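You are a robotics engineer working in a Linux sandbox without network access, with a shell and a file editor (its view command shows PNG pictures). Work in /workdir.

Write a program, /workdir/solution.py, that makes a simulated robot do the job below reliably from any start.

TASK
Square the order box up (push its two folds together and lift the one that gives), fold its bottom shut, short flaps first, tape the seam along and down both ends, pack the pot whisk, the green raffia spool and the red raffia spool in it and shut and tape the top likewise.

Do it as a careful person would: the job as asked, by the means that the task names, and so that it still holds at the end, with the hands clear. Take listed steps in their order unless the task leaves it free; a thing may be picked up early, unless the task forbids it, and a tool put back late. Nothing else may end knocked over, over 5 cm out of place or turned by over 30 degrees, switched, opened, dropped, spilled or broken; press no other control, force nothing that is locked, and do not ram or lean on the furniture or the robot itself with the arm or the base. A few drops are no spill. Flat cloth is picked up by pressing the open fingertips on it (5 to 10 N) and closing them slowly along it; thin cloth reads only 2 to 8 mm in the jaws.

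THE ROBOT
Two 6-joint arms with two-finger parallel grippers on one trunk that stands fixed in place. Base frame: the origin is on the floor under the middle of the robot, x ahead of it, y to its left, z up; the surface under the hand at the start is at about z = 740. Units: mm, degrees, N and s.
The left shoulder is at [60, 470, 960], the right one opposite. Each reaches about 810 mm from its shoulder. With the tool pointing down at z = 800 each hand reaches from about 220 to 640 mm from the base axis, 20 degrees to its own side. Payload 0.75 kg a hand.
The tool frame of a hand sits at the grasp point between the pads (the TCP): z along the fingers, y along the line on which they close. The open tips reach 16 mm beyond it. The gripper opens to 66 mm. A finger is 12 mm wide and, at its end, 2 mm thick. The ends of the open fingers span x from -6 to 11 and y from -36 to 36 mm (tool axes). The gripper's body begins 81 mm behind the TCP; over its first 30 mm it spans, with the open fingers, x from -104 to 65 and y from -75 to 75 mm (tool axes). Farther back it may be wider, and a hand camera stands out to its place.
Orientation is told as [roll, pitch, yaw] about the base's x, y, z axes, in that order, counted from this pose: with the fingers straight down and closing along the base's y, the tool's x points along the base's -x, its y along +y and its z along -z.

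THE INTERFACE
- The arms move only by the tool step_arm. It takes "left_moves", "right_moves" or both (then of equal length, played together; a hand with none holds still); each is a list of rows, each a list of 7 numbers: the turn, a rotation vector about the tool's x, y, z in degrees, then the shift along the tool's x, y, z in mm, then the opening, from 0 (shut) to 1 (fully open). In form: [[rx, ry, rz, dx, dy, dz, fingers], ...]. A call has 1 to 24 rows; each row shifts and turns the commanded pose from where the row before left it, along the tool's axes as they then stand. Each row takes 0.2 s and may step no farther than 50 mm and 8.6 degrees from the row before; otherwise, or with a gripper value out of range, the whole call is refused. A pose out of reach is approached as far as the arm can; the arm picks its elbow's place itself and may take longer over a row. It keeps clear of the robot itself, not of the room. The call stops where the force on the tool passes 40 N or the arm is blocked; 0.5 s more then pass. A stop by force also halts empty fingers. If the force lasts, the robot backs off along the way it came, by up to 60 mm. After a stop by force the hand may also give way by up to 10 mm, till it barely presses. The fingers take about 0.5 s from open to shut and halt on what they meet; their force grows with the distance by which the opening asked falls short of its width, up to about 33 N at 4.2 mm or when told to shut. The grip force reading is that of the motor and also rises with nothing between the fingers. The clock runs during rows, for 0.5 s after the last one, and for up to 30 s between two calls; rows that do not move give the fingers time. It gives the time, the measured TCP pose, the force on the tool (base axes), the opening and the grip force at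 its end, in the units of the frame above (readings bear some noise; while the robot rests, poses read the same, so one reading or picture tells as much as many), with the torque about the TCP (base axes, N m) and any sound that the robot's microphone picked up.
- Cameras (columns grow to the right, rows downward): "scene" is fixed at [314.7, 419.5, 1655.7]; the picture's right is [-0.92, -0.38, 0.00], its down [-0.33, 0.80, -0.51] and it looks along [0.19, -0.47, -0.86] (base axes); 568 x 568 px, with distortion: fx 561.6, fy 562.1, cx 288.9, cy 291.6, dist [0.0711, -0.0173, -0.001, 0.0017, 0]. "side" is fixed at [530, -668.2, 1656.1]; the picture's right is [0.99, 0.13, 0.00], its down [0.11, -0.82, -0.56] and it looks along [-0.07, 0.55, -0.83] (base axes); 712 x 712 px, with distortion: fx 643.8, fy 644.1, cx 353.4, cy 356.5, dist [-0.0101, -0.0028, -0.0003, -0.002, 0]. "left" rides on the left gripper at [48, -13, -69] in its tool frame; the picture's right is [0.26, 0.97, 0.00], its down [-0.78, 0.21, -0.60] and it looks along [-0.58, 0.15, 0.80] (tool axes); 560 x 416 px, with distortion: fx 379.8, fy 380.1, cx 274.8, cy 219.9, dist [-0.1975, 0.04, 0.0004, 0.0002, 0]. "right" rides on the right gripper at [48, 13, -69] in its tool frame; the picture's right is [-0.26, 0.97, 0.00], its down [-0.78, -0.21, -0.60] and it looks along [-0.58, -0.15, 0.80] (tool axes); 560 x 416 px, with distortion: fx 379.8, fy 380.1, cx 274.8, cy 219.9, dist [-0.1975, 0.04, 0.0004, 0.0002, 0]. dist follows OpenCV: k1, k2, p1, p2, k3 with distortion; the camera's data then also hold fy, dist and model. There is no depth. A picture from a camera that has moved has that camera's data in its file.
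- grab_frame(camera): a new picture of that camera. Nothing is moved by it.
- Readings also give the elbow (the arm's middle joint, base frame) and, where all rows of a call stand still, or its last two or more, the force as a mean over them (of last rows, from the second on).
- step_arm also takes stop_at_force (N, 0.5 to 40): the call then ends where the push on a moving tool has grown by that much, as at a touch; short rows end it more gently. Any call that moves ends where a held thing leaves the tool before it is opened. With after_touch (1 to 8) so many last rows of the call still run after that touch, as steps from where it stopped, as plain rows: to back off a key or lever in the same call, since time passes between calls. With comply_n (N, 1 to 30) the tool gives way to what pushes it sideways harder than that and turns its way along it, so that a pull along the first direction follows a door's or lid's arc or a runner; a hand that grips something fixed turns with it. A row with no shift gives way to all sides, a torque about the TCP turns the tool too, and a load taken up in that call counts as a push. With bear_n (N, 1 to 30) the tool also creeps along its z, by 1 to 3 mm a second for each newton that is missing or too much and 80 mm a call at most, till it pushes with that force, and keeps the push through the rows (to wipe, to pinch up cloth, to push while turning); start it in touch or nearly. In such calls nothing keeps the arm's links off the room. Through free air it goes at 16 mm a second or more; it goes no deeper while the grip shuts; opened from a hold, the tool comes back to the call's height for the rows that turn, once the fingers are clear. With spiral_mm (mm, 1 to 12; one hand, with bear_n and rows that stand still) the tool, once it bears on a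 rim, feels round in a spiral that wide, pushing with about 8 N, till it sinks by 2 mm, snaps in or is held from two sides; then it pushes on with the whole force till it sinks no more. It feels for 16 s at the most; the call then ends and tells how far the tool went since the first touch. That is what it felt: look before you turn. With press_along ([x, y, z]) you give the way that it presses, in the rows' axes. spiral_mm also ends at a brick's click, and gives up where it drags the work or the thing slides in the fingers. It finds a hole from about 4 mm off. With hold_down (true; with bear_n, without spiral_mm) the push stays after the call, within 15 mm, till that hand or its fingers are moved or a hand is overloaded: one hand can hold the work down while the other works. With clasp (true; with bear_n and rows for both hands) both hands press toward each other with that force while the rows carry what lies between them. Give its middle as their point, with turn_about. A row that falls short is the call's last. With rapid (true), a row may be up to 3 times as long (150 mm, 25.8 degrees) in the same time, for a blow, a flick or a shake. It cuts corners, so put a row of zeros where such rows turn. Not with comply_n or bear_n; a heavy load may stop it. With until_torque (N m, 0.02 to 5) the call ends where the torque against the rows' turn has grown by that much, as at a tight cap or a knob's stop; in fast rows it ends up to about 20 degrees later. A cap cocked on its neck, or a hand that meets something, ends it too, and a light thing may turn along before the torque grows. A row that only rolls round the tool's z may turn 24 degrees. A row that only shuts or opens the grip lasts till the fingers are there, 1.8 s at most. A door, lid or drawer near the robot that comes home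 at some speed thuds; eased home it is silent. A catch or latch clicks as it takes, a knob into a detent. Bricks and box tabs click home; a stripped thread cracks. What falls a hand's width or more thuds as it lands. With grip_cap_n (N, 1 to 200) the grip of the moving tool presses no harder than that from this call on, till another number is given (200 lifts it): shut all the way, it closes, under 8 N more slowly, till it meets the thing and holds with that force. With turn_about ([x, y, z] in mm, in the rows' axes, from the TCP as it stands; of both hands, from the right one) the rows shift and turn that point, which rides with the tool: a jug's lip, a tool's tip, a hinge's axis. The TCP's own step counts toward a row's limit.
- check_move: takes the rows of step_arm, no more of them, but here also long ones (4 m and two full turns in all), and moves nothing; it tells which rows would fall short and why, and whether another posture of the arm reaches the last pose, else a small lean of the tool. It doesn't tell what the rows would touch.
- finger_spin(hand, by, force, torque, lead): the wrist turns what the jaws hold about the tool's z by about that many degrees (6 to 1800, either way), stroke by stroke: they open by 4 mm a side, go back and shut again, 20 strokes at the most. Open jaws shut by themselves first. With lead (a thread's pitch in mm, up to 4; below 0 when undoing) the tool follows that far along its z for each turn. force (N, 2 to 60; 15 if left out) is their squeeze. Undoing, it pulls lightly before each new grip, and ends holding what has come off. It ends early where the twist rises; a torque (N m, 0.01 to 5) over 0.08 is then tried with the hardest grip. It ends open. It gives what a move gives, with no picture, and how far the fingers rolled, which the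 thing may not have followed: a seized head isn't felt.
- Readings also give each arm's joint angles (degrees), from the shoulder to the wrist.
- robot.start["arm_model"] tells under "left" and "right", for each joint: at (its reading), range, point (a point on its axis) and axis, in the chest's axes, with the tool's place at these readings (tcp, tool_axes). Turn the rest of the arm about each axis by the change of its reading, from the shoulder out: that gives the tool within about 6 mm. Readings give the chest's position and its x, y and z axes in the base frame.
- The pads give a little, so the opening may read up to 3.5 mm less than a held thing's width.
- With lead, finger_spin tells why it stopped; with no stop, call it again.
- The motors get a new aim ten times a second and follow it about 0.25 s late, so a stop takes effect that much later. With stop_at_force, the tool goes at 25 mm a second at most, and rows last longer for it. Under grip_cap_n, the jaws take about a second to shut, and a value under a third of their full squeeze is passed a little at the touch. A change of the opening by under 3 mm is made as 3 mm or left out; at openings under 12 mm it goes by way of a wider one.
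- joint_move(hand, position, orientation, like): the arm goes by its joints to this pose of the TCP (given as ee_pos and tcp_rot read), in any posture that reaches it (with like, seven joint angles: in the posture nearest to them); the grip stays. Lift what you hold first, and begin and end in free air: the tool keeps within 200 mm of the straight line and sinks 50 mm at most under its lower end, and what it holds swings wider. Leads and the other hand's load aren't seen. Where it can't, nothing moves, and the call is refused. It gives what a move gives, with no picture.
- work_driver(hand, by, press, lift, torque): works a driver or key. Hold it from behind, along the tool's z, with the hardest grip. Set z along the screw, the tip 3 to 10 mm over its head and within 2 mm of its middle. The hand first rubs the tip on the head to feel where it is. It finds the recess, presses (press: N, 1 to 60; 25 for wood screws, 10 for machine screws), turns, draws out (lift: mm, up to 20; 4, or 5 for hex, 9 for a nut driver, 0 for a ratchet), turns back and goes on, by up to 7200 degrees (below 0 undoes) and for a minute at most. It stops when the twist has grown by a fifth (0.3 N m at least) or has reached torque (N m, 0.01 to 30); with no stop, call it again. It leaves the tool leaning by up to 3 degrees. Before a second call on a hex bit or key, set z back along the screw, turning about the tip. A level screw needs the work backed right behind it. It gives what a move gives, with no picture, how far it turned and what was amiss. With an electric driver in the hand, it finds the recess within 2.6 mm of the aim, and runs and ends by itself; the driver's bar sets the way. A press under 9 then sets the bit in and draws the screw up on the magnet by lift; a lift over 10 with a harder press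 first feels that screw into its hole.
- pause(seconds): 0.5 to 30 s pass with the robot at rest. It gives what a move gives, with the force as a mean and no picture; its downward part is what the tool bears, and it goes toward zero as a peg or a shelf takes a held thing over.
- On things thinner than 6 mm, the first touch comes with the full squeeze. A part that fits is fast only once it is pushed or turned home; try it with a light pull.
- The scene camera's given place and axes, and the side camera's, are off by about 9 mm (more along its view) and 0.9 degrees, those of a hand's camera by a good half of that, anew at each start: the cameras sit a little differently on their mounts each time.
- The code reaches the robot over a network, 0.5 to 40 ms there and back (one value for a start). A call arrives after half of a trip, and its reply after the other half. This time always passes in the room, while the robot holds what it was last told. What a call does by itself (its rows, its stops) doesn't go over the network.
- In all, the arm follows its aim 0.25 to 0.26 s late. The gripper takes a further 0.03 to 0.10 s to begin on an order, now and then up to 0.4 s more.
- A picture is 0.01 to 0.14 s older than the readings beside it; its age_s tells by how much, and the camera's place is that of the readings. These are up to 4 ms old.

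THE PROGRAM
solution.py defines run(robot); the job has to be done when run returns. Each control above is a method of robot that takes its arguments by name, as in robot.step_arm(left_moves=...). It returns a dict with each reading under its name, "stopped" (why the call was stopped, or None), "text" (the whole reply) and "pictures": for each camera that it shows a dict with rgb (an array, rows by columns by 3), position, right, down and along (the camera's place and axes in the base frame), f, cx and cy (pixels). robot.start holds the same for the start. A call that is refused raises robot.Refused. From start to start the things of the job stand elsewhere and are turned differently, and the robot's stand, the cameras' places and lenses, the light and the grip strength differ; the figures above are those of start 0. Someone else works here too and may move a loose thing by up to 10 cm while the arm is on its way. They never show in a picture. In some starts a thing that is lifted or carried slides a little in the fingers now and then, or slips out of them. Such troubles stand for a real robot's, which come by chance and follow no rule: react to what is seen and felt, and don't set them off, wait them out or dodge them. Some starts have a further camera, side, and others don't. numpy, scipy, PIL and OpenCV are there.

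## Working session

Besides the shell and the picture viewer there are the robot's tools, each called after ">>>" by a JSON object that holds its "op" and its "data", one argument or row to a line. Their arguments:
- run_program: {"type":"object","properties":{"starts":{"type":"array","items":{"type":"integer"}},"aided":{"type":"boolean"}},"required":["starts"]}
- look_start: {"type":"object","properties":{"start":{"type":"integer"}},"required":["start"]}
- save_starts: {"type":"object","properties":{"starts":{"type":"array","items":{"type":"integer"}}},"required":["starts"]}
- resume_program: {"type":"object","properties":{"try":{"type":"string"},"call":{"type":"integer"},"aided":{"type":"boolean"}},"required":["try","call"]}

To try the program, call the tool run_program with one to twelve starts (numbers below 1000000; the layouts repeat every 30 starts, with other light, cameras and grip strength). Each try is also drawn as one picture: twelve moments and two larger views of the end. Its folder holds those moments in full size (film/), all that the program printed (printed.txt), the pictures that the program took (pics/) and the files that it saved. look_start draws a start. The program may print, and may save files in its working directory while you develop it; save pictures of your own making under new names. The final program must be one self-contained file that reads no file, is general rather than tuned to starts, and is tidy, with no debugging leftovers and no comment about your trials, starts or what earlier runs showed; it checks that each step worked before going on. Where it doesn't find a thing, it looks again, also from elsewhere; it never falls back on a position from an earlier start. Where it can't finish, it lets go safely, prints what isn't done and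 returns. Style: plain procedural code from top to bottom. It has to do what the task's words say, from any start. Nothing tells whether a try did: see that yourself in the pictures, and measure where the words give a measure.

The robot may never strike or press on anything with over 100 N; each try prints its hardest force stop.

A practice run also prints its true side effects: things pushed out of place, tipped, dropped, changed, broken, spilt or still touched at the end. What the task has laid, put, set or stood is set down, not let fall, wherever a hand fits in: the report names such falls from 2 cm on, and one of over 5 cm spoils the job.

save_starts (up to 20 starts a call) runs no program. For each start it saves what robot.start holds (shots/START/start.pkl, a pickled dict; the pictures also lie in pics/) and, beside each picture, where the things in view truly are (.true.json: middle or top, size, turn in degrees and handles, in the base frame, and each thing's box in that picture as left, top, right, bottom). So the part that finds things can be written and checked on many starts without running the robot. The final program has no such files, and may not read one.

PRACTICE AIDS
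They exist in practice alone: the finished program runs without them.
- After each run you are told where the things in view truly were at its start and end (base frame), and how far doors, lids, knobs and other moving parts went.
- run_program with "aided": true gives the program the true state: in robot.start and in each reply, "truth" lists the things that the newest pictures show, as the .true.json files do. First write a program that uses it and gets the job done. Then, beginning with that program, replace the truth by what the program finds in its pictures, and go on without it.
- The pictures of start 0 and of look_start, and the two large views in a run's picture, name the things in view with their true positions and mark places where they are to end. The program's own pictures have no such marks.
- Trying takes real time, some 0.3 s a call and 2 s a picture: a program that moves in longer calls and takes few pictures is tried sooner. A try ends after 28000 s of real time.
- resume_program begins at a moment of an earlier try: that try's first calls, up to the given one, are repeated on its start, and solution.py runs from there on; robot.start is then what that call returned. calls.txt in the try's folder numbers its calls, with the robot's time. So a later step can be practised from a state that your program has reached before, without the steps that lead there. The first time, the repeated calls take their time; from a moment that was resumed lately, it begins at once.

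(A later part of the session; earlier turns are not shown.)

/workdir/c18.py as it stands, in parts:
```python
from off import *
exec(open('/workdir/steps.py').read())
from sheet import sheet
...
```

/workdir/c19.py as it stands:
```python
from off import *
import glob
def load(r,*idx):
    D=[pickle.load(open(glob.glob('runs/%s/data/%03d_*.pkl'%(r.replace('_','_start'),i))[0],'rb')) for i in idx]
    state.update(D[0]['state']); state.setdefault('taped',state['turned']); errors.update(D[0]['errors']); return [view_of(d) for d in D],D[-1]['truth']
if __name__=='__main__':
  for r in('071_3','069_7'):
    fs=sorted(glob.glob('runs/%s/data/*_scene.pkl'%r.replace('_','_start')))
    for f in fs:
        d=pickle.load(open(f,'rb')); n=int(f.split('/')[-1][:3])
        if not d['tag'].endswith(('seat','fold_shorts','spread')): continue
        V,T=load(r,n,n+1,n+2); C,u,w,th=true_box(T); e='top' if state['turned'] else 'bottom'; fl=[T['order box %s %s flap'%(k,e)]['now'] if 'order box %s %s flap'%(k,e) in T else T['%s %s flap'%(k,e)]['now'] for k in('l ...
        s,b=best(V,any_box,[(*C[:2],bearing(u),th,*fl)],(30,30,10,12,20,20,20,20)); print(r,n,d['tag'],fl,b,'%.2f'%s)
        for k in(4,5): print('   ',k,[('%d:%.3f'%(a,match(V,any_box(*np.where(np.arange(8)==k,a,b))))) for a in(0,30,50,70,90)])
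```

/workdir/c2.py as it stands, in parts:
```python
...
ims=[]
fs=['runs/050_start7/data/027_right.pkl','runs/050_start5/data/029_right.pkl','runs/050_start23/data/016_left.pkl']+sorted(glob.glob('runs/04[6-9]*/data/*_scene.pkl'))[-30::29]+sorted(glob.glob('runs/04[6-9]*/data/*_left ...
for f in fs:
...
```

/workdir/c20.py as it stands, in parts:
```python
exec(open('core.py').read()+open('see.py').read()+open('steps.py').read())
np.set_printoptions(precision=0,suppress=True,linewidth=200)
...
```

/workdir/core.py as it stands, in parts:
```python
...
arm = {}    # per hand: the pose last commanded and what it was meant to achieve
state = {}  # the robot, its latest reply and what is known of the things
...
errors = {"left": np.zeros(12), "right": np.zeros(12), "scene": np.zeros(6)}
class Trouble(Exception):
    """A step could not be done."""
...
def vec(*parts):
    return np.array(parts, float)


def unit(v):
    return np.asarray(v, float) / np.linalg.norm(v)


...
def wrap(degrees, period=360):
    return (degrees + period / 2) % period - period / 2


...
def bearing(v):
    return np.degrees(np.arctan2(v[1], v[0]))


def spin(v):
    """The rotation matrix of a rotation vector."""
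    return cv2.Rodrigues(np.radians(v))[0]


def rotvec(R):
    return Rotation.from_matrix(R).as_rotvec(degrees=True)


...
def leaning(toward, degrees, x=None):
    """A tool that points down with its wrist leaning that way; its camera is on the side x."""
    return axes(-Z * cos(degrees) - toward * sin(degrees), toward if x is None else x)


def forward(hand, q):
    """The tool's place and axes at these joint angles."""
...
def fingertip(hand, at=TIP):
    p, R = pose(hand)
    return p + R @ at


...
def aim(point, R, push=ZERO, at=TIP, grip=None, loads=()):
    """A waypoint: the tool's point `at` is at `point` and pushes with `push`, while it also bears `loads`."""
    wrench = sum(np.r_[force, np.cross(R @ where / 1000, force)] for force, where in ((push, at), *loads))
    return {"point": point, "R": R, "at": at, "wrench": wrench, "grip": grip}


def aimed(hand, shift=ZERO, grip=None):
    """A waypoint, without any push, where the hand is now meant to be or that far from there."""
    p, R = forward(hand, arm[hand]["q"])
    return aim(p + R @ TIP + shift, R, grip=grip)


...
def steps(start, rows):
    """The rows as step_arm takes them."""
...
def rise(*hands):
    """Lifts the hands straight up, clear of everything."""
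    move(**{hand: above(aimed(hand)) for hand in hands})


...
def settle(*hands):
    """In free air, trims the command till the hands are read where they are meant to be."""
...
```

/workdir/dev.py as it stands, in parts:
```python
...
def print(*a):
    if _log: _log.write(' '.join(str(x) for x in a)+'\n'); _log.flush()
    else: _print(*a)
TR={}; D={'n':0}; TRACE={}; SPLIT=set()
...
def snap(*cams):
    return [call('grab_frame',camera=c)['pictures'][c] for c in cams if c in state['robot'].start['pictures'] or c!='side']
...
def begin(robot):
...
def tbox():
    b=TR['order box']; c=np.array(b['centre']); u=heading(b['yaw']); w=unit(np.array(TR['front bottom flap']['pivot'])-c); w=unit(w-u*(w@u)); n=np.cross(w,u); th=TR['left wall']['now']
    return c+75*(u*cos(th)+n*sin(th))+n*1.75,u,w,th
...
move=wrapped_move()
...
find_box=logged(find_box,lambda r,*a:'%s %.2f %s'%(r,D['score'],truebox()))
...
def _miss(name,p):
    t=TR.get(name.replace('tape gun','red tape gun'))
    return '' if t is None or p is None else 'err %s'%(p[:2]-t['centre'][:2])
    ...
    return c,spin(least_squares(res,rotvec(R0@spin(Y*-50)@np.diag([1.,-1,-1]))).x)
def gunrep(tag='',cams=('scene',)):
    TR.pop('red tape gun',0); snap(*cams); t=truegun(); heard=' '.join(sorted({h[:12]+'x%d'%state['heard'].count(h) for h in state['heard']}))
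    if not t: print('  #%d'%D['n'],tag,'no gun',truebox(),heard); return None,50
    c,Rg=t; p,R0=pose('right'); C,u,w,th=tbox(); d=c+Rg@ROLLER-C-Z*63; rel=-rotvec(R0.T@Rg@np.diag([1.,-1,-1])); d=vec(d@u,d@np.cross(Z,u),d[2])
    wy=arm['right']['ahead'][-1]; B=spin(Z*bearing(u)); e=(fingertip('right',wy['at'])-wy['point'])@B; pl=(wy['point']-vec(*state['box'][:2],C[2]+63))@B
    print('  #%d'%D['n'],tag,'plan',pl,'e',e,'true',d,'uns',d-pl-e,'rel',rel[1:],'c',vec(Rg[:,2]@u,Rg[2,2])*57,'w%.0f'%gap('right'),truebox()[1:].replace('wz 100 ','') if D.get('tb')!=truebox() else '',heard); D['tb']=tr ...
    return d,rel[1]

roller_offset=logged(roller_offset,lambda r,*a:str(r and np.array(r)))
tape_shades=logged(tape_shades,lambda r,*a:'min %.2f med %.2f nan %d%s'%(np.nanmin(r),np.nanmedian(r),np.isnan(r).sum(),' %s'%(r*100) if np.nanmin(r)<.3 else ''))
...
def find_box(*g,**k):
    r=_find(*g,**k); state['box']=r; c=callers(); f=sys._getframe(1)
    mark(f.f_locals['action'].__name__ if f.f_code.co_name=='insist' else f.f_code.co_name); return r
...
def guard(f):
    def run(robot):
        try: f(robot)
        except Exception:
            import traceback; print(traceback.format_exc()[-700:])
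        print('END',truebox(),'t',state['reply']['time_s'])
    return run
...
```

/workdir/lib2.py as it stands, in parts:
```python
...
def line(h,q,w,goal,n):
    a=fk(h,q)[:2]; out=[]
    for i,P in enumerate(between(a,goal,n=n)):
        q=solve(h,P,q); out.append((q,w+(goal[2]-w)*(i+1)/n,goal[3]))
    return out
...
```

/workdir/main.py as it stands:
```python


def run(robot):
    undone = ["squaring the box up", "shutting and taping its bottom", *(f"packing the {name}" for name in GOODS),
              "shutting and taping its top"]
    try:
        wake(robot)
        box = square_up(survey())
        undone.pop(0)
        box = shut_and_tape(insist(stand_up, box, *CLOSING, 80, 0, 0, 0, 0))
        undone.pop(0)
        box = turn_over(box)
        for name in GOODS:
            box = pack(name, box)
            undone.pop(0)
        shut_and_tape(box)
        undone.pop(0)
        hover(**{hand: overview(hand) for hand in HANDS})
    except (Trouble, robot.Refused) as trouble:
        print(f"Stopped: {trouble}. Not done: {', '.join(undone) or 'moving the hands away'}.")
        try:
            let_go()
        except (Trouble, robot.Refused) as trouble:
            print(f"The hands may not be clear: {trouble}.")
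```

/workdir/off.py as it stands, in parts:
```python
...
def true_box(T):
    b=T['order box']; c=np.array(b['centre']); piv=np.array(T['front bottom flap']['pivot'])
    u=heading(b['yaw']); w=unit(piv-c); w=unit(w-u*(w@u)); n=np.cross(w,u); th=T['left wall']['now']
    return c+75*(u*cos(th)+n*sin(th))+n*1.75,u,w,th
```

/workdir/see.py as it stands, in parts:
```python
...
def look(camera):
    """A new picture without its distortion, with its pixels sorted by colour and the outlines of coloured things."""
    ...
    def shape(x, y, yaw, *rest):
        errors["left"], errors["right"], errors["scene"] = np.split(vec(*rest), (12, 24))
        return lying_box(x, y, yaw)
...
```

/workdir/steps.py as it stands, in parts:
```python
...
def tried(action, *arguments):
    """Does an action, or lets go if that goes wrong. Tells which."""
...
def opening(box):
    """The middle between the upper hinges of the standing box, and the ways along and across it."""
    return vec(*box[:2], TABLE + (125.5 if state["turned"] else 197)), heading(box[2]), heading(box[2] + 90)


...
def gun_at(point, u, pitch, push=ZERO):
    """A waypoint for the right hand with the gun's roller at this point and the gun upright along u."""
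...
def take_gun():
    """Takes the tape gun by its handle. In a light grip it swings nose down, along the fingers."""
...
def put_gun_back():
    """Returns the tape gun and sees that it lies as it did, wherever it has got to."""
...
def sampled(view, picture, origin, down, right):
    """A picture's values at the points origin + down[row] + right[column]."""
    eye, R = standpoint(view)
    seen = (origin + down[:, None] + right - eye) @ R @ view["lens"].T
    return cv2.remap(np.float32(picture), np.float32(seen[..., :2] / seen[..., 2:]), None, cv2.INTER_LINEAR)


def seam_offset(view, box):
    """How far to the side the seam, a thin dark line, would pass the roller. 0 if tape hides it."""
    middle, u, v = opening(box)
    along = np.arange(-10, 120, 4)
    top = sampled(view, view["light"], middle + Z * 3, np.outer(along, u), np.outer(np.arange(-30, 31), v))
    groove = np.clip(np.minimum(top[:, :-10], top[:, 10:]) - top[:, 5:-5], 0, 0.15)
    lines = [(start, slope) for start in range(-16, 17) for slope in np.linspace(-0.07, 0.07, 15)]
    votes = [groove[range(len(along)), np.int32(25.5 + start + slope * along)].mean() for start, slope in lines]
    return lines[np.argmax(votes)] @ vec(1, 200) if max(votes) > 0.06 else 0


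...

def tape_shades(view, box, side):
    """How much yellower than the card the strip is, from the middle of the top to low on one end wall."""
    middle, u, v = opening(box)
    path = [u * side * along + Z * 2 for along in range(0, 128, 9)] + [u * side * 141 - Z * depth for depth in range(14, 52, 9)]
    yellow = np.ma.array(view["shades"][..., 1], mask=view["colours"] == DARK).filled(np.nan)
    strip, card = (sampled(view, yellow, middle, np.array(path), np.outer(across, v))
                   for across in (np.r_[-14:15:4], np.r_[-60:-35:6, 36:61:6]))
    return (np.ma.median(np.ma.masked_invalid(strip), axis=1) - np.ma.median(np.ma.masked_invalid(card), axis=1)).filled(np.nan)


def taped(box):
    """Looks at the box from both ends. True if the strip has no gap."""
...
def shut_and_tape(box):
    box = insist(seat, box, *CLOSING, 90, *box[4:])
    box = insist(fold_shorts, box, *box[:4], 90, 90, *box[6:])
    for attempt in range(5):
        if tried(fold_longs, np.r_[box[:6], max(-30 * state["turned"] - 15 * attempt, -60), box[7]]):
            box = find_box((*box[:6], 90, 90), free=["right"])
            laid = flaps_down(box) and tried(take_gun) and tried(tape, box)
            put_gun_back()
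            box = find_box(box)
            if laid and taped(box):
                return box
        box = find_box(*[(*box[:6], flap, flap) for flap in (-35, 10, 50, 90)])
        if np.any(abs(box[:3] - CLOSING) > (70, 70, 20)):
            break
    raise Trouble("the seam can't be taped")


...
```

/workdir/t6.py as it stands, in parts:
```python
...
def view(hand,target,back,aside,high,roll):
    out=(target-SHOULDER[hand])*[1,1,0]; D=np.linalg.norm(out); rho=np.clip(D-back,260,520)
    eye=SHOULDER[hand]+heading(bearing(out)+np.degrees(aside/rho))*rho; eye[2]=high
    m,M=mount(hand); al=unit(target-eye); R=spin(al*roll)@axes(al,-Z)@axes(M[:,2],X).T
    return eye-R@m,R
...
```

```bash
cd /workdir; ./M 190 | sed 's/ top 0 0 [0-9] -\?[0-9]//'
```

```text
092_start15

resumed 091_start15/state/309.5.pkl shut_and_tape 0.3
[382 -141 -52 88 90 90 90 90]
#196 reach_for tape 0.75 [454 -602 12] err [5 -1]
 #202 taken plan [292 -212 81] e [-1 -3 -0] true [167 -297 -63] uns [-124 -82 -144] rel [47 0] c [-29 39] w22 [381 -141 876] -48 th 88 bot 93 94 90 90
[50 5]
 #205 plan [253 -99 40] e [2 -5 -1] true [247 -109 34] uns [-8 -5 -6] rel [49 -1] c [-6 2] w22
 #207 plan [198 -40 30] e [1 -2 -4] true [190 -46 20] uns [-9 -4 -7] rel [49 -0] c [-5 2] w22
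#210 roller_offset [-46 22]
 #212 plan [198 -40 30] e [2 -1 3] true [194 -25 35] uns [-6 16 1] rel [48 0] c [-5 -4] w22 [381 -141 876] -48 th 88 bot 93 94 90 90
#214 roller_offset [-23 29]
 #216 plan [172 -13 -52] e [-4 0 -2] true [162 0 -52] uns [-6 13 2] rel [48 -0] c [-7 -2] w22
 #219 plan [153 -11 -52] e [6 -0 -5] true [154 0 -58] uns [-4 11 -1] rel [48 1] c [-8 -2] w22 ripx1
 #221 plan [164 -12 30] e [3 -1 -3] true [163 -6 20] uns [-4 7 -7] rel [47 3] c [-6 -2] w22 [381 -141 877] -48 th 88 bot 93 94 90 90 rip, ripx1
 #223 plan [112 -8 32] e [-1 4 0] true [107 7 34] uns [-4 12 2] rel [49 1] c [-5 -4] w22 [382 -141 876] -48 th 88 bot 93 94 90 90
 #225 plan [108 -8 12] e [0 -1 -3] true [103 3 11] uns [-5 12 2] rel [48 0] c [-6 -3] w22 [382 -141 876] -48 th 88 bot 93 94 90 90 ripx1
 #227 plan [70 -2 10] e [1 0 -0] true [65 8 11] uns [-6 10 2] rel [48 0] c [-6 -3] w22 ripx1
 #229 plan [20 2 9] e [1 1 0] true [15 11 11] uns [-6 8 2] rel [48 1] c [-4 -3] w22 ripx1
 #231 plan [20 2 9] e [-0 1 0] true [14 9 11] uns [-6 7 2] rel [48 1] c [-4 -3] w22 [383 -140 876] -48 th 88 bot 93 94 90 90
 #233 plan [-40 6 9] e [-1 1 -0] true [-49 16 12] uns [-9 9 3] rel [48 -1] c [-8 -3] w22 ripx1
 #235 plan [-95 10 9] e [-3 3 -1] true [-109 15 11] uns [-12 3 3] rel [46 -2] c [-8 -1] w22 [383 -140 876] -48 th 88 bot 93 94 90 90 rip, ripx1
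 #237 plan [-139 13 9] e [-5 -9 -15] true [-156 4 -4] uns [-11 0 3] rel [46 -1] c [-5 1] w22 ripx1
 #240 plan [-171 20 -16] e [-6 -1 -11] true [-188 14 -30] uns [-10 -4 -4] rel [46 -1] c [7 -7] w22 [383 -139 876] -48 th 88 bot 93 94 90 90
 #244 plan [-152 18 -16] e [10 0 3] true [-152 16 -17] uns [-10 -2 -4] rel [47 -1] c [4 -5] w22
 #246 plan [-142 17 -60] e [8 1 4] true [-153 14 -69] uns [-18 -5 -13] rel [45 -5] c [-1 -5] w23 [383 -140 876] -48 th 88 bot 92 94 90 90 ripx1
 #247 tape:1201 heard: snap
 #249 plan [-204 15 81] e [1 -3 5] true [-220 18 87] uns [-17 6 1] rel [48 -3] c [-4 -4] w22 [382 -140 875] -48 th 88 bot 92 94 90 90 snapx1
 #251 plan [-204 15 80] e [1 -3 6] true [-218 15 87] uns [-15 3 0] rel [48 -1] c [0 -4] w22 [382 -137 876] -48 th 88 bot 92 94 90 90
 #253 plan [140 -141 50] e [4 -5 5] true [137 -140 60] uns [-7 6 4] rel [48 -0] c [-2 -5] w22
[45 14]
#266 tape_shades min 0.27 med 0.49 nan 0 [44 46 48 49 51 52 51 50 50 50 50 51 51 49 49 41 34 29 27 27]
#267 tape_shades min 0.10 med 0.54 nan 0 [61 61 61 61 60 59 58 56 56 55 52 53 52 52 52 13 11 11 10 12]
END T[382 -137 876] -48 th 88 bot 92 94 90 90 t 442.0
```

```bash
cd /workdir; cat > c24.py <<'E'
from c19 import *
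ROLLER,PINCH=vec(142,-52,0),vec(-57,-17,0)
def truegun(T,R0):
    g=T['red tape gun']; c=np.array(g['centre']); h=np.array(g['handles'][0])
    def res(x):
        R=spin(x); return np.r_[(c+R@vec(-93.4,-17,0)-h),(np.degrees(np.arccos(R[2,2]))-g['tilt']),0.1*(R[:,1]+R0[:,1])*57,wrap(bearing(R[:,0])-g['yaw'])*np.hypot(R[0,0],R[1,0])]
    return c,spin(least_squares(res,rotvec(R0@spin(Y*-50)@np.diag([1.,-1,-1]))).x)
np.set_printoptions(formatter={'float':lambda x:'%.0f'%x})
for r in sorted(glob.glob('runs/%s*'%sys.argv[1])):
    last=None; L=open(r+'/log.txt').read()
    for f in sorted(glob.glob(r+'/data/*_left.pkl')):
        d=pickle.load(open(f,'rb')); n=int(f.split('/')[-1][:3]); 
        if d['tag'].startswith('tape/'): last=(n,d)
        if d['tag'].startswith('taped') and last:
            m,e=last; last=None; T=e['truth']; errors.update(e['errors']); p,R0=forward('right',e['read']['right'][2]+errors['right'][6:]); c,Rg=truegun(T,R0); C,u,w,th=true_box(T); B=spin(Z*bearing(u)); b=e['state']['box']
            sh=[re.search(r'#%d tape_shades min (\S+) med \S+ nan \d+(?: \[(.*)\])?'%k,L) for k in(n,n+1)]
            pat=['#'*20 if not s[2] else ''.join('#' if float(x)>8 else '.' for x in s[2].split()) for s in sh]
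            print(r[5:].replace('start',''),m,'T' if e['state']['turned'] else 'B','hold',e['state']['hold'],'rel',-rotvec(R0.T@Rg@np.diag([1.,-1,-1])),'pin',Rg.T@(p+R0@vec(4,0,-8)-c)-PINCH,'rol',(c+Rg@ROLLER-C-Z*63)@B,'c',vec(Rg[:,2]@u,Rg[2,2])*57,'box',(vec(*b[:2],0)-C)[:2]@B[:2,:2],'%.0f'%(b[2]-bearing(u)),pat[0][::-1][:5],pat[0][::-1][5:]+pat[1][:15],pat[1][15:])
E
python3 c24.py '09[01]'
```

```text
090_10 211 B hold [45 8] rel [1 49 0] pin [-5 2 -4] rol [199 -24 31] c [-1 -3] box [-0 2] -1 ##### ############################## #####
090_10 455 T hold [43 10] rel [1 47 0] pin [-7 2 -7] rol [200 -22 33] c [-1 -4] box [2 1] -1 .#### ############################## #####
090_10 540 T hold [44 7] rel [-0 47 -1] pin [-6 2 -6] rol [198 -25 33] c [-2 -3] box [4 0] -1 ##### ############################## #####
090_11 240 B hold [43 6] rel [-1 48 -0] pin [-0 2 -4] rol [203 -25 33] c [-3 -5] box [4 -4] -2 ##### ############################## #####
090_8 276 B hold [44 7] rel [0 48 1] pin [-3 5 3] rol [199 -23 32] c [-1 -3] box [2 -6] -1 ##### ############################## #####
090_8 499 T hold [46 13] rel [2 49 1] pin [-9 4 5] rol [200 -20 35] c [0 -3] box [2 -5] -1 ##### ############################## #####
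090_9 207 B hold [44 7] rel [1 48 1] pin [-2 -4 -2] rol [202 -22 32] c [-0 -4] box [-6 -4] -1 ##### ############################## #####
091_12 217 B hold [38 4] rel [6 45 4] pin [1 -3 -10] rol [202 -23 31] c [3 -8] box [-5 1] -2 ##### ############..............#### #####
091_12 303 B hold [41 6] rel [1 47 0] pin [0 -2 -9] rol [196 -17 33] c [-1 -6] box [-6 3] -1 ##### ############################## #####
091_13 206 B hold [44 8] rel [1 47 0] pin [-6 2 -7] rol [200 -25 31] c [-1 -4] box [2 2] -1 ##### ############################## #####
091_14 164 B hold [43 6] rel [3 47 1] pin [-3 -3 5] rol [198 -19 31] c [1 -5] box [-5 -7] -1 ####. ############################## #####
091_14 254 B hold [45 7] rel [-1 47 -0] pin [-2 -2 6] rol [197 -24 32] c [-2 -2] box [-3 -6] -1 ####. ############################## #####
091_14 343 B hold [46 9] rel [0 48 0] pin [-3 -2 7] rol [197 -21 33] c [-0 -2] box [-6 -6] -0 ####. ############################## #####
091_14 427 B hold [50 5] rel [1 51 0] pin [-8 -2 11] rol [196 -26 24] c [-1 -1] box [-4 -8] -2 ####. ############################## #####
091_14 511 B hold [48 10] rel [-1 49 -1] pin [-5 -2 9] rol [198 -29 33] c [-4 -1] box [-4 -8] -2 ####. ############################## #####
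091_15 210 B hold [39 8] rel [5 45 3] pin [-3 7 -4] rol [197 -26 34] c [-0 -7] box [1 2] -4 ..... ..........................#### #####
091_15 299 B hold [38 6] rel [5 45 2] pin [-2 7 -4] rol [196 -18 34] c [1 -8] box [3 1] -3 ##### ########################..#### #####
091_16 213 B hold [47 4] rel [1 49 -0] pin [2 3 -12] rol [202 -25 34] c [1 -2] box [3 7] 1 ####. ...........################### #####
091_16 298 B hold [48 4] rel [-0 50 -1] pin [1 3 -11] rol [202 -22 33] c [0 -1] box [4 8] 1 ##### ############################## #####
091_17 190 B hold [43 9] rel [-0 47 -0] pin [-4 -2 -15] rol [199 -21 32] c [1 -3] box [-4 6] 1 .#### ############################## #####
091_17 346 B hold [43 9] rel [-0 46 0] pin [-3 -2 -16] rol [201 -23 32] c [1 -3] box [-4 4] 1 ##### ############################## #####
091_17 592 T hold [40 8] rel [1 46 1] pin [-0 -3 -15] rol [202 -19 34] c [-1 -6] box [-5 4] -0 ..... .............................# #####
091_17 679 T hold [39 7] rel [4 45 1] pin [-1 -3 -16] rol [198 -17 35] c [3 -7] box [-5 5] 0 ..... .............................# #####
091_17 766 T hold [37 5] rel [4 44 1] pin [-1 -3 -18] rol [199 -17 34] c [3 -8] box [-5 5] 0 .#### ........................###### #####
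091_17 854 T hold [37 8] rel [3 45 3] pin [1 -3 -16] rol [208 -13 36] c [3 -8] box [-4 4] 1 .#### ############################## #####
091_17 942 T hold [42 5] rel [2 46 2] pin [-1 -2 -15] rol [203 -21 33] c [2 -5] box [-4 5] 0 .#### ############################## #####
```

```bash
cd /workdir; cat > c25.py <<'E'
from c19 import *
exec(open('steps.py').read())
ims=[]
for r,n,side in(('091_14',206,-1),('091_14',552,-1),('091_17',229,-1),('091_17',982,-1),('091_16',253,-1),('090_10',493,-1),('090_8',315,-1),('090_8',316,1)):
    V,T=load(r,n); b=state['box']; m,u,v=opening(b); w=V[0]; c=w['d']['cam']
    K=np.array([[c['f'],0,c['cx']],[0,c['fy'],c['cy']],[0,0,1]]); im=cv2.remap(c['rgb'][...,::-1].copy(),*cv2.initUndistortRectifyMap(K,c['dist'],None,w['lens'],w['colours'].shape[::-1],cv2.CV_32FC1),1)
    path=np.array([u*side*a+Z*2 for a in np.arange(80,141,.5)]+[u*side*141-Z*d for d in np.arange(-2,125,.5)])
    o=np.clip(sampled(w,im,m,path,np.outer(np.arange(-78,78,.5),v))*1.5,0,255).astype(np.uint8)
    for d in range(14,52,9): cv2.line(o,(0,122+2*(d+2)),(40,122+2*(d+2)),(255,255,0))
    cv2.putText(o,'%s %d'%(r,n),(5,15),0,.5,(255,255,255)); ims.append(o)
cv2.imwrite('v/a.png',np.vstack([np.hstack(ims[:4]),np.hstack(ims[4:])]))
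E
python3 c25.py
```

```text
(no output)
```

View /workdir/v/a.png

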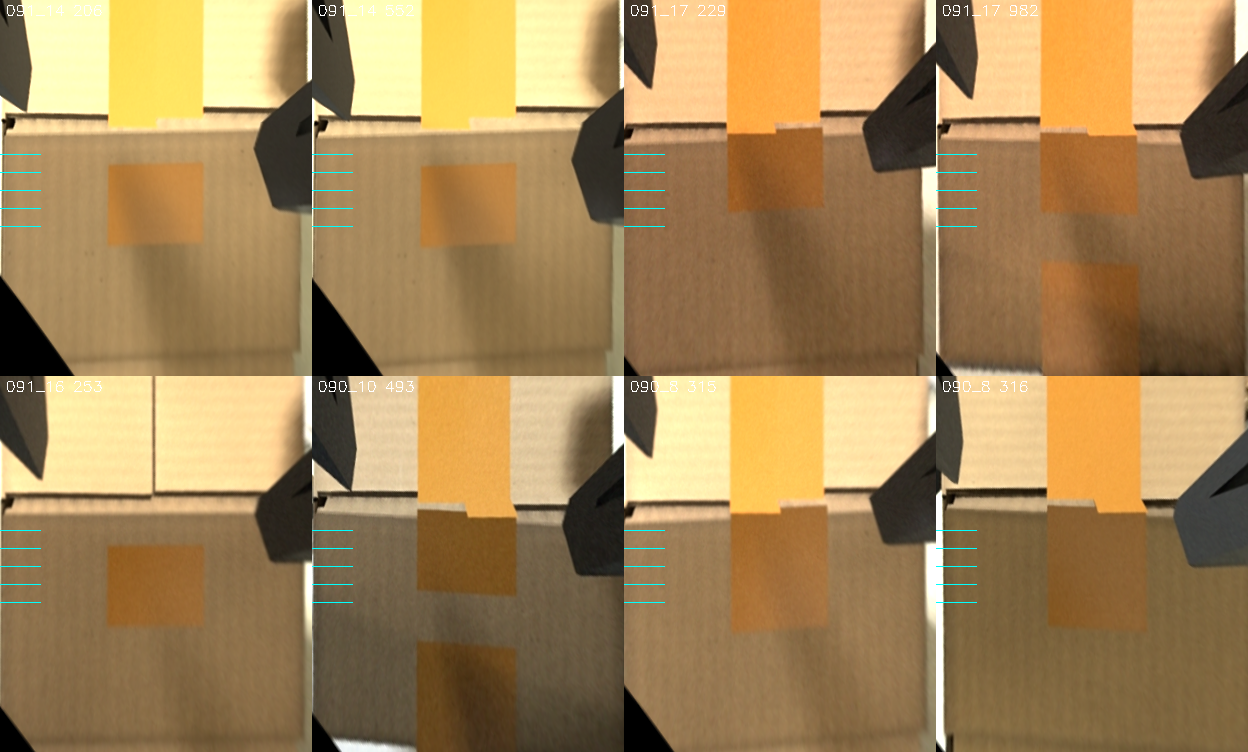

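```bash
cd /workdir; cat > c26.py <<'E'
from c19 import *
exec(open('steps.py').read()); src=open('c24.py').read(); exec(src[src.index('def truegun'):src.index('for r in')])
for r in sorted(glob.glob('runs/09[01]*')):
    prev=-9; L=open(r+'/log.txt').read(); k=0
    for f in sorted(glob.glob(r+'/data/*_left.pkl')):
        d=pickle.load(open(f,'rb')); n=int(f.split('/')[-1][:3])
        if not d['tag'].startswith('tape/'): k=0; continue
        k+=1; T=d['truth']; C,u,w,th=true_box(T); B=spin(Z*bearing(u))
        if k==1:
            (view,),_=load(r[5:].replace('start',''),n); box=state['box']; middle,u2,v=opening(box); along=np.arange(-10,120,4)
            top=sampled(view,view["light"],middle+Z*3,np.outer(along,u2),np.outer(np.arange(-36,37),v)); groove=np.clip(np.minimum(top[:,:-10],top[:,10:])-top[:,5:-5],0,0.15)
            lines=[(s,m) for s in range(-19,20) for m in np.linspace(-.1,.1,21)]; votes=[groove[range(len(along)),np.int32(31.5+s+m*along)].mean() for s,m in lines]; s,m=lines[np.argmax(votes)]
            e=((middle-C)@B)[1]; o='%s %d vote %.2f lat %3.0f->%3.0f yaw %4.1f->%4.1f'%(r[5:].replace('start',''),n,max(votes),e,e+s,box[2]-bearing(u),box[2]-bearing(u)+np.degrees(m))
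        if k==2:
            p,R0=forward('right',d['read']['right'][2]+d['errors']['right'][6:]); c,Rg=truegun(T,R0); m=re.search(r'#%d roller_offset \[(.*)\]'%n,L)
            print(o,'| seen',m and m[1],'rol',(c+Rg@ROLLER-C-Z*63)@B,'tilt %.1f'%(Rg[2,2]*57),'rel',-rotvec(R0.T@Rg@np.diag([1.,-1,-1])))
E
python3 c26.py
```

```text
090_10 205 vote 0.15 lat   2->  2 yaw -0.9-> 0.2 | seen -41 27 rol [198 -38 29] tilt 0.9 rel [1 49 1]
090_10 449 vote 0.14 lat   1->  4 yaw -0.8->-0.2 | seen -50 25 rol [198 -46 30] tilt 3.0 rel [0 47 -1]
090_10 533 vote 0.01 lat   0-> -4 yaw -0.9-> 3.7 | seen -47  28 rol [197 -49 33] tilt 2.7 rel [0 47 -0]
090_11 233 vote 0.13 lat  -3->  5 yaw -2.0->-0.8 | seen -50 29 rol [203 -50 33] tilt 2.4 rel [-1 48 -0]
090_8 269 vote 0.13 lat  -6-> -4 yaw -0.9->-0.3 | seen -45 28 rol [200 -43 30] tilt 2.1 rel [0 48 1]
090_8 492 vote 0.13 lat  -5-> -1 yaw -0.7->-0.7 | seen -40 21 rol [199 -36 26] tilt 1.2 rel [0 49 1]
090_9 201 vote 0.14 lat  -4-> -1 yaw -0.9->-0.3 | seen -47 28 rol [201 -44 30] tilt 2.1 rel [0 48 1]
091_12 210 vote 0.14 lat   2->  2 yaw -2.4->-0.1 | seen -66 31 rol [198 -65 33] tilt 3.7 rel [4 45 3]
091_12 295 vote 0.12 lat   3->  3 yaw -1.1-> 1.2 | seen -56 29 rol [197 -50 32] tilt 2.7 rel [1 47 1]
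091_13 199 vote 0.14 lat   2->  4 yaw -1.1->-1.1 | seen -47 27 rol [199 -47 29] tilt 2.4 rel [0 47 0]
091_14 157 vote 0.14 lat  -7-> -5 yaw -1.0->-0.5 | seen -51 29 rol [197 -47 31] tilt 3.0 rel [2 47 1]
091_14 246 vote 0.01 lat  -6->-23 yaw -1.2->-2.9 | seen -42  28 rol [199 -42 31] tilt 2.7 rel [0 47 0]
091_14 334 vote 0.01 lat  -5->-23 yaw -0.2->-1.9 | seen -39  26 rol [198 -35 27] tilt 2.4 rel [-1 48 -0]
091_14 421 vote 0.01 lat  -8->-27 yaw -2.0->-0.9 | seen -22  22 rol [196 -26 24] tilt -1.2 rel [1 51 0]
091_14 503 vote 0.01 lat  -8->-24 yaw -2.0->-1.4 | seen -32  25 rol [195 -36 28] tilt 0.6 rel [1 49 -0]
091_15 203 vote 0.13 lat   2->  4 yaw -4.2->-0.8 | seen -65 27 rol [193 -65 33] tilt 4.2 rel [3 45 2]
091_15 292 vote 0.10 lat   1->  3 yaw -2.6-> 0.3 | seen -67 29 rol [198 -61 32] tilt 3.9 rel [5 45 3]
091_15 381 vote 0.03 lat   2-> 11 yaw -2.5->-5.3 | seen -23  24 rol [189 -33 29] tilt -0.3 rel [1 50 -0]
091_16 207 vote 0.13 lat   7-> 10 yaw  0.7->-0.5 | seen -35 31 rol [204 -33 33] tilt 1.1 rel [-2 49 -1]
091_16 292 vote 0.01 lat   8-> -7 yaw  1.2->-1.6 | seen -31  31 rol [203 -27 35] tilt -0.0 rel [-0 50 0]
091_17 183 vote 0.14 lat   6->  6 yaw  1.2-> 1.2 | seen -48 26 rol [201 -44 29] tilt 3.0 rel [-0 47 0]
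091_17 270 vote 0.02 lat   7-> 26 yaw -0.2-> 2.6 | seen -62  28 rol [204 -60 31] tilt 4.3 rel [4 45 3]
091_17 340 vote 0.01 lat   4-> 23 yaw  1.4-> 3.7 | seen -50  26 rol [199 -47 30] tilt 3.3 rel [1 46 0]
091_17 584 vote 0.13 lat   4->  8 yaw -0.3-> 0.8 | seen -59 27 rol [202 -56 33] tilt 3.3 rel [1 46 2]
091_17 672 vote 0.12 lat   5->  9 yaw  0.4-> 0.4 | seen -63 28 rol [201 -59 35] tilt 3.9 rel [5 45 2]
091_17 758 vote 0.12 lat   5->  9 yaw  0.2-> 0.7 | seen -71 30 rol [198 -64 36] tilt 5.1 rel [3 44 1]
091_17 848 vote 0.11 lat   4->  7 yaw  0.5-> 2.2 | seen -71 27 rol [207 -62 34] tilt 4.8 rel [4 44 3]
091_17 933 vote 0.12 lat   5->  9 yaw  0.4-> 1.0 | seen -54 30 rol [200 -49 36] tilt 3.3 rel [-0 47 0]
```

```bash
cd /workdir; python3 - <<'E'
import pickle,glob
for n in(183,190,584,592,758,766):
    d=pickle.load(open(glob.glob('runs/091_start17/data/%d_left.pkl'%n)[0],'rb')); g=d['truth']['red tape gun']; print(n,{k:g[k] for k in('centre','tilt','yaw','handles')},d['read']['right'][2].round(1),d['state']['hold'].round(1))
E
python3 - <<'E'
s=open('/workdir/steps.py').read()
a=s.index('def seam_offset'); b=s.index('def tape_shades')
new='''def on_seam(view, box):
    """The box, shifted and turned to suit its seam, which shows as a thin dark line unless tape hides it."""
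    middle, u, v = opening(box)
    along = np.arange(-10, 120, 4)
    top = sampled(view, view["light"], middle + Z * 3, np.outer(along, u), np.outer(np.arange(-36, 37), v))
    groove = np.clip(np.minimum(top[:, :-10], top[:, 10:]) - top[:, 5:-5], 0, 0.15)
    lines = [(start, slope) for start in range(-19, 20) for slope in np.linspace(-0.1, 0.1, 21)]
    votes = [groove[range(len(along)), np.int32(31.5 + start + slope * along)].mean() for start, slope in lines]
    start, slope = lines[np.argmax(votes)] if max(votes) > 0.06 else (0, 0)
    return np.r_[box[:2] + v[:2] * start, box[2] + np.degrees(slope), box[3:]]


def roller_offset(before, after, box):
    """How far the roller is beside the seam and above the flaps, as the left hand sees it from along the seam."""
    middle, u, v = opening(box)
    across, high = np.arange(-140, 70), np.arange(-30, 130)
    change = np.clip(np.abs(after["shades"] - before["shades"]).sum(axis=2), 0.2, 0.5)
    nose = np.zeros((48, 80), np.float32)
    nose[12:, 14:66] = 1
    scores = cv2.matchTemplate(sampled(after, change, middle + u * 200, np.outer(high, Z), np.outer(across, v)),
                               nose, cv2.TM_CCOEFF_NORMED)
    _, score, _, (column, row) = cv2.minMaxLoc(scores)
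    if score < 0.5:
        raise Trouble("the gun's roller is not to be seen")
    return across[column + 39], high[row + 12] + 9


def tape(box, stray):
    """Runs one strip of tape up the right wall, along the seam and down the left wall, and tears it off.

    The loaded arm bends sideways as it reaches out, so the roller is steered up to `stray` mm the other way."""
    empty = look("left")
    box = on_seam(empty, box)
    middle, u, v = opening(box)
    offset = 0

    def roll(along, high, pitch, inward=0, down=0, aside=0):
        aside += offset + stray * np.clip((120 - along) / 270, 0, 1)
        return gun_at(middle + u * along + v * aside + Z * (high + 2.5), u, pitch, -u * inward - Z * down)

    def touch(way, normal):
        """Presses the roller on; returns how much sooner than meant it has met the card."""
        move(right=way, step=6)
        miss = fingertip("right", way["at"]) - way["point"]
        if np.linalg.norm(miss) > 35:
            raise Trouble("the roller does not run as it should")
        return np.clip(miss @ normal, -12, 12)
    move(right=roll(260, 40, 100, aside=-80))
    for _ in range(3):
        move(right=roll(200, 30, 100, aside=-25))
        settle("right")
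        aside, high = vec(25, 0) + roller_offset(empty, look("left"), box)
        state["hold"] += vec(aside / 9.5, np.clip(30 - high, -8, 8))
        offset -= aside * 0.63
        if abs(aside) < 5:
            break
    move(right=[roll(195, 0, 125), roll(185, -30, 150), roll(172, -52, 152)], step=15)
    settle("right")
    wall = 153 + touch(roll(153, -52, 152, 6), u)
    move(right=[roll(wall, -48, 152, 6.5, -2), roll(wall, 14, 152, 6.5, -2), roll(wall + 6, 30, 150)], step=6)
    move(right=[roll(150, 38, 125), roll(112, 32, 97)], step=12)
    top = 12 + touch(roll(108, 12, 97, 0, 10), Z)
    for along in (70, 20, -40, -95, -140):
        top += touch(roll(along, top, 95, 0, 11), Z) * 0.7
        if along == 20:
            side, spot = leaning(unit(v - u * 0.6), 45), middle - u * 30 + v * 58 + Z * 3
            move(left=[aimed("left", Z * 30), aim(spot + Z * 35, side, grip=0), aim(spot, side), aim(spot, side, -Z * 16)], step=12)
    move(right=[roll(-152, top + 12, 85), roll(-172, 22, 55), roll(-172, -7, 18)], step=12)
    settle("right")
    wall = -153 - touch(roll(-153, -7, 18, -6), -u)
    move(right=[roll(wall, high, pitch, -6.5, 2) for high, pitch in ((-15, 18), (-40, 20), (-61, 22))], step=6)
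    move(right=[roll(-180, -45, 30), roll(-205, -10, 55), roll(-205, 80, 85)], step=10)
    rise("left")
    move(right=[roll(-150, 80, 90, aside=-90), roll(150, 50, 95, aside=-130)])


'''
s=s[:a]+new+s[b:]
s=s.replace('''    for attempt in range(5):
        if tried(fold_longs''','''    for attempt, stray in enumerate((8, 18, -2, 8, 14, 2)):
        if tried(fold_longs''').replace("tried(tape, box)","tried(tape, box, stray)")
open('/workdir/steps.py','w').write(s)
s=open('/workdir/dev.py').read()
a=s.index('def gunrep'); b=s.index('roller_offset=logged')
s=s[:a]+'''def gunrep(tag='',cams=('scene',)):
    wy=arm['right']['ahead'][-1]
    if not wy['wrench'][:2].any() and wy['wrench'][2]>0: return
    TR.pop('red tape gun',0); snap(*cams); t=truegun(); n=' '.join(state['heard']).count('rip'); state['heard'].clear()
    if not t: print('  g#%d'%D['n'],'no gun'); return
    c,Rg=t; C,u,w,th=tbox(); B=spin(Z*bearing(u)); d=(c+Rg@ROLLER-C-Z*63)@B; e=(fingertip('right',wy['at'])-wy['point'])@B
    print('  g#%d'%D['n'],d,'e',e,'c',vec(Rg[:,2]@u,Rg[2,2])*57,'p%.0f'%np.degrees(np.arctan2(-Rg[2,0],Rg[:,0]@u)),'r'*n)

'''+s[b:]
open('/workdir/dev.py','w').write(s)
E
cat > e1.py <<'E'
def go(r):
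    begin(r); box=state['box']; print(box); TRACE['touch']=gunrep; TRACE['tape']=gunrep; SPLIT.add('tape')
    take_gun()
    tried(tape,box,8); print(state['hold']); TRACE.clear(); put_gun_back(); taped(find_box(box))
run=guard(go)
E
./mk see.py steps.py main.py dev.py e1.py
```

```text
183 {'centre': [357.0, -524.0, 978.0], 'tilt': 46, 'yaw': 179.0, 'handles': [[422.0, -508.0, 1046.0]]} [-5.6  0.3 99.  -0.9 82.7 -0.8] [50.  5.]
190 {'centre': [548.0, -379.0, 1102.0], 'tilt': 93, 'yaw': 116.0, 'handles': [[544.0, -382.0, 1197.0]]} [ -1.2  10.3  69.1  37.2  74.  -38.2] [43.4  9. ]
584 {'centre': [363.0, -522.0, 982.0], 'tilt': 46, 'yaw': -179.0, 'handles': [[428.0, -504.0, 1049.0]]} [-4.9  0.7 98.4 -1.1 82.6  0. ] [50.  5.]
592 {'centre': [555.0, -386.0, 1031.0], 'tilt': 96, 'yaw': 98.0, 'handles': [[546.0, -392.0, 1125.0]]} [ -2.7   8.4  87.6  45.4  59.4 -51. ] [40.3  8. ]
758 {'centre': [357.0, -524.0, 983.0], 'tilt': 44, 'yaw': 179.0, 'handles': [[424.0, -508.0, 1049.0]]} [-5.2  0.7 98.5 -1.2 83.3 -0.4] [50.  5.]
766 {'centre': [557.0, -381.0, 1028.0], 'tilt': 98, 'yaw': 100.0, 'handles': [[548.0, -390.0, 1122.0]]} [ -2.6   8.4  89.3  49.3  57.3 -54.7] [36.9  5. ]
```

>>> {"op": "resume_program", "data": {
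  "try": "091_start17",
  "call": 168,
  "aided": true
}}

```text
start 17: the program ran to its end; ended at 430 s after 91 calls; force stops 0; side effects: none; picture: runs/093_start17/film.png
truly, at the start (base frame, mm): order box middle [425.0, -85.0, 742.0], turned -90.0 degrees; pot whisk middle [477.0, 95.0, 764.0], turned -90.0 degrees; order box inside top [370.0, -85.0, 818.0], turned -90.0 degrees; green raffia spool middle [321.0, 227.0, 768.0], turned -20.0 degrees; red raffia spool middle [437.0, 285.0, 768.0], turned 179.0 degrees; order box front bottom flap middle [326.0, -85.0, 742.0], turned to 0.0 degrees (shut 90.0, open 0.0); order box left bottom flap middle [330.0, -22.0, 748.0], turned to 0.0 degrees (shut 90.0, open 0.0); order box back bottom flap middle [326.0, -235.0, 751.0], turned to 0.0 degrees (shut 90.0, open 0.0); order box left wall middle [425.0, -22.0, 748.0], turned to 2.0 degrees (shut 90.0, open 0.0); order box back wall middle [425.0, -235.0, 751.0], turned to 178.0 degrees (shut 90.0, open 0.0); order box right bottom flap middle [330.0, -298.0, 744.0], turned to -0.0 degrees (shut 90.0, open 0.0); order box front top flap middle [524.0, -85.0, 742.0], turned to 0.0 degrees (shut 90.0, open 0.0); order box right wall middle [425.0, -298.0, 744.0], turned to 2.0 degrees (shut 90.0, open 0.0); order box left top flap middle [520.0, -22.0, 748.0], turned to 0.0 degrees (shut 90.0, open 0.0); order box back top flap middle [524.0, -235.0, 751.0], turned to 0.0 degrees (shut 90.0, open 0.0); order box right top flap middle [520.0, -298.0, 744.0], turned to -0.0 degrees (shut 90.0, open 0.0)
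truly, at the end (base frame, mm): order box middle [326.0, -204.0, 876.0], turned -48.0 degrees; pot whisk middle [461.0, 191.0, 765.0], turned -91.0 degrees; order box inside top [383.0, -152.0, 931.0], turned -48.0 degrees; green raffia spool middle [344.0, 276.0, 768.0], turned -19.0 degrees; red raffia spool middle [437.0, 285.0, 768.0], turned 179.0 degrees; order box left bottom flap middle [316.0, -80.0, 932.0], turned to 91.5 degrees (shut 90.0, open 0.0); order box right bottom flap middle [454.0, -229.0, 931.0], turned to 93.6 degrees (shut 90.0, open 0.0); order box right wall middle [478.0, -258.0, 876.0], turned to 87.6 degrees (shut 90.0, open 0.0); order box left wall middle [291.0, -51.0, 876.0], turned to 87.6 degrees (shut 90.0, open 0.0); order box front bottom flap middle [354.0, -178.0, 937.0], turned to 89.9 degrees (shut 90.0, open 0.0); order box back bottom flap middle [415.0, -131.0, 937.0], turned to 90.4 degrees (shut 90.0, open 0.0); order box right top flap middle [478.0, -258.0, 782.0], turned to 0.0 degrees (shut 90.0, open 0.0); order box left top flap middle [291.0, -51.0, 782.0], turned to 0.0 degrees (shut 90.0, open 0.0); order box back wall middle [444.0, -105.0, 876.0], turned to 92.4 degrees (shut 90.0, open 0.0); order box front top flap middle [326.0, -203.0, 778.0], turned to 0.9 degrees (shut 90.0, open 0.0); red tape gun middle [453.0, -503.0, 769.0], turned 12.0 degrees
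truly, parts that move: order box front bottom flap turns from 90 (shut) to 0 (open) degrees: 0 at the start, 0 to 90.4 on the way, 89.9 at the end; order box left bottom flap turns from 90 (shut) to 0 (open) degrees: 0 at the start, -11.3 to 153.8 on the way, 91.5 at the end; order box back bottom flap turns from 90 (shut) to 0 (open) degrees: 0 at the start, -12.6 to 90.5 on the way, 90.4 at the end; order box left wall turns from 90 (shut) to 0 (open) degrees: 2 at the start, 2 to 135 on the way, 87.6 at the end; order box back wall turns from 90 (shut) to 0 (open) degrees: 178 at the start, 45 to 178 on the way, 92.4 at the end; order box right bottom flap turns from 90 (shut) to 0 (open) degrees: -0 at the start, -11.8 to 157.2 on the way, 93.6 at the end; order box front top flap turns from 90 (shut) to 0 (open) degrees: 0 at the start, -0.1 to 4.6 on the way, 0.9 at the end; order box right wall turns from 90 (shut) to 0 (open) degrees: 2 at the start, 2 to 135 on the way, 87.6 at the end
```

```bash
cd /workdir; ./M 190 | sed 's/ top 0 0 [0-9] -\?[0-9]//'
```

```text
093_start17

resumed 091_start17/state/287.9.pkl shut_and_tape 0.5
[386 -150 -47 88 90 90 90 90]
#176 reach_for tape 0.74 [458 -492 13] err [9 9]
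#186 roller_offset [-51 25]
#189 roller_offset [-26 30]
 g#194 [153 2 -63] e [-3 -2 -8] c [3 -2] p152 r
 g#196 [153 1 -62] e [-1 -2 -8] c [3 -2] p151
 g#198 [153 -10 -11] e [-8 -1 -6] c [8 -3] p146 r
 g#203 [110 -0 11] e [2 -2 -4] c [-1 2] p98 rr
 g#205 [69 -3 11] e [2 -2 -2] c [1 3] p97 r
 g#207 [16 -5 11] e [1 -1 -2] c [1 4] p98 rr
 g#209 [17 -6 11] e [1 -1 -2] c [1 4] p98
 g#211 [17 -6 11] e [1 -1 -2] c [1 4] p98
 g#213 [17 -6 11] e [1 -1 -2] c [1 4] p98
 g#215 [16 -7 11] e [0 -1 -2] c [1 4] p98
 g#217 [-45 -11 13] e [2 -2 -2] c [1 6] p98 r
 g#219 [-102 -8 12] e [1 0 -2] c [-1 7] p99 rr
 g#221 [-152 -12 -2] e [-3 -10 -14] c [-0 8] p98 r
 g#229 [-153 0 -17] e [9 5 -1] c [-2 -0] p22
 g#231 [-154 -7 -32] e [7 5 -0] c [-8 -2] p26 r
 g#233 [-155 -10 -60] e [9 4 -1] c [-10 -1] p28
 g#235 [-155 -8 -78] e [10 6 0] c [-11 -1] p30
 #238 tape:1208 heard: snap
[47 10]
go@254 #255 [386 -148 -47 88 90 90 90 91] 0.89 T[385 -155 876] -48 th 88 bot 91 93 89 90
#258 tape_shades min 0.02 med 0.49 nan 0 [44 46 47 49 51 50 51 49 49 47 49 49 50 49 49 39 34 30 14 2]
#259 tape_shades min 0.21 med 0.53 nan 0 [59 60 58 59 56 57 55 57 56 53 52 51 51 53 50 21 22 21 24 21]
END T[385 -155 876] -48 th 88 bot 91 93 89 90 t 430.2
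```

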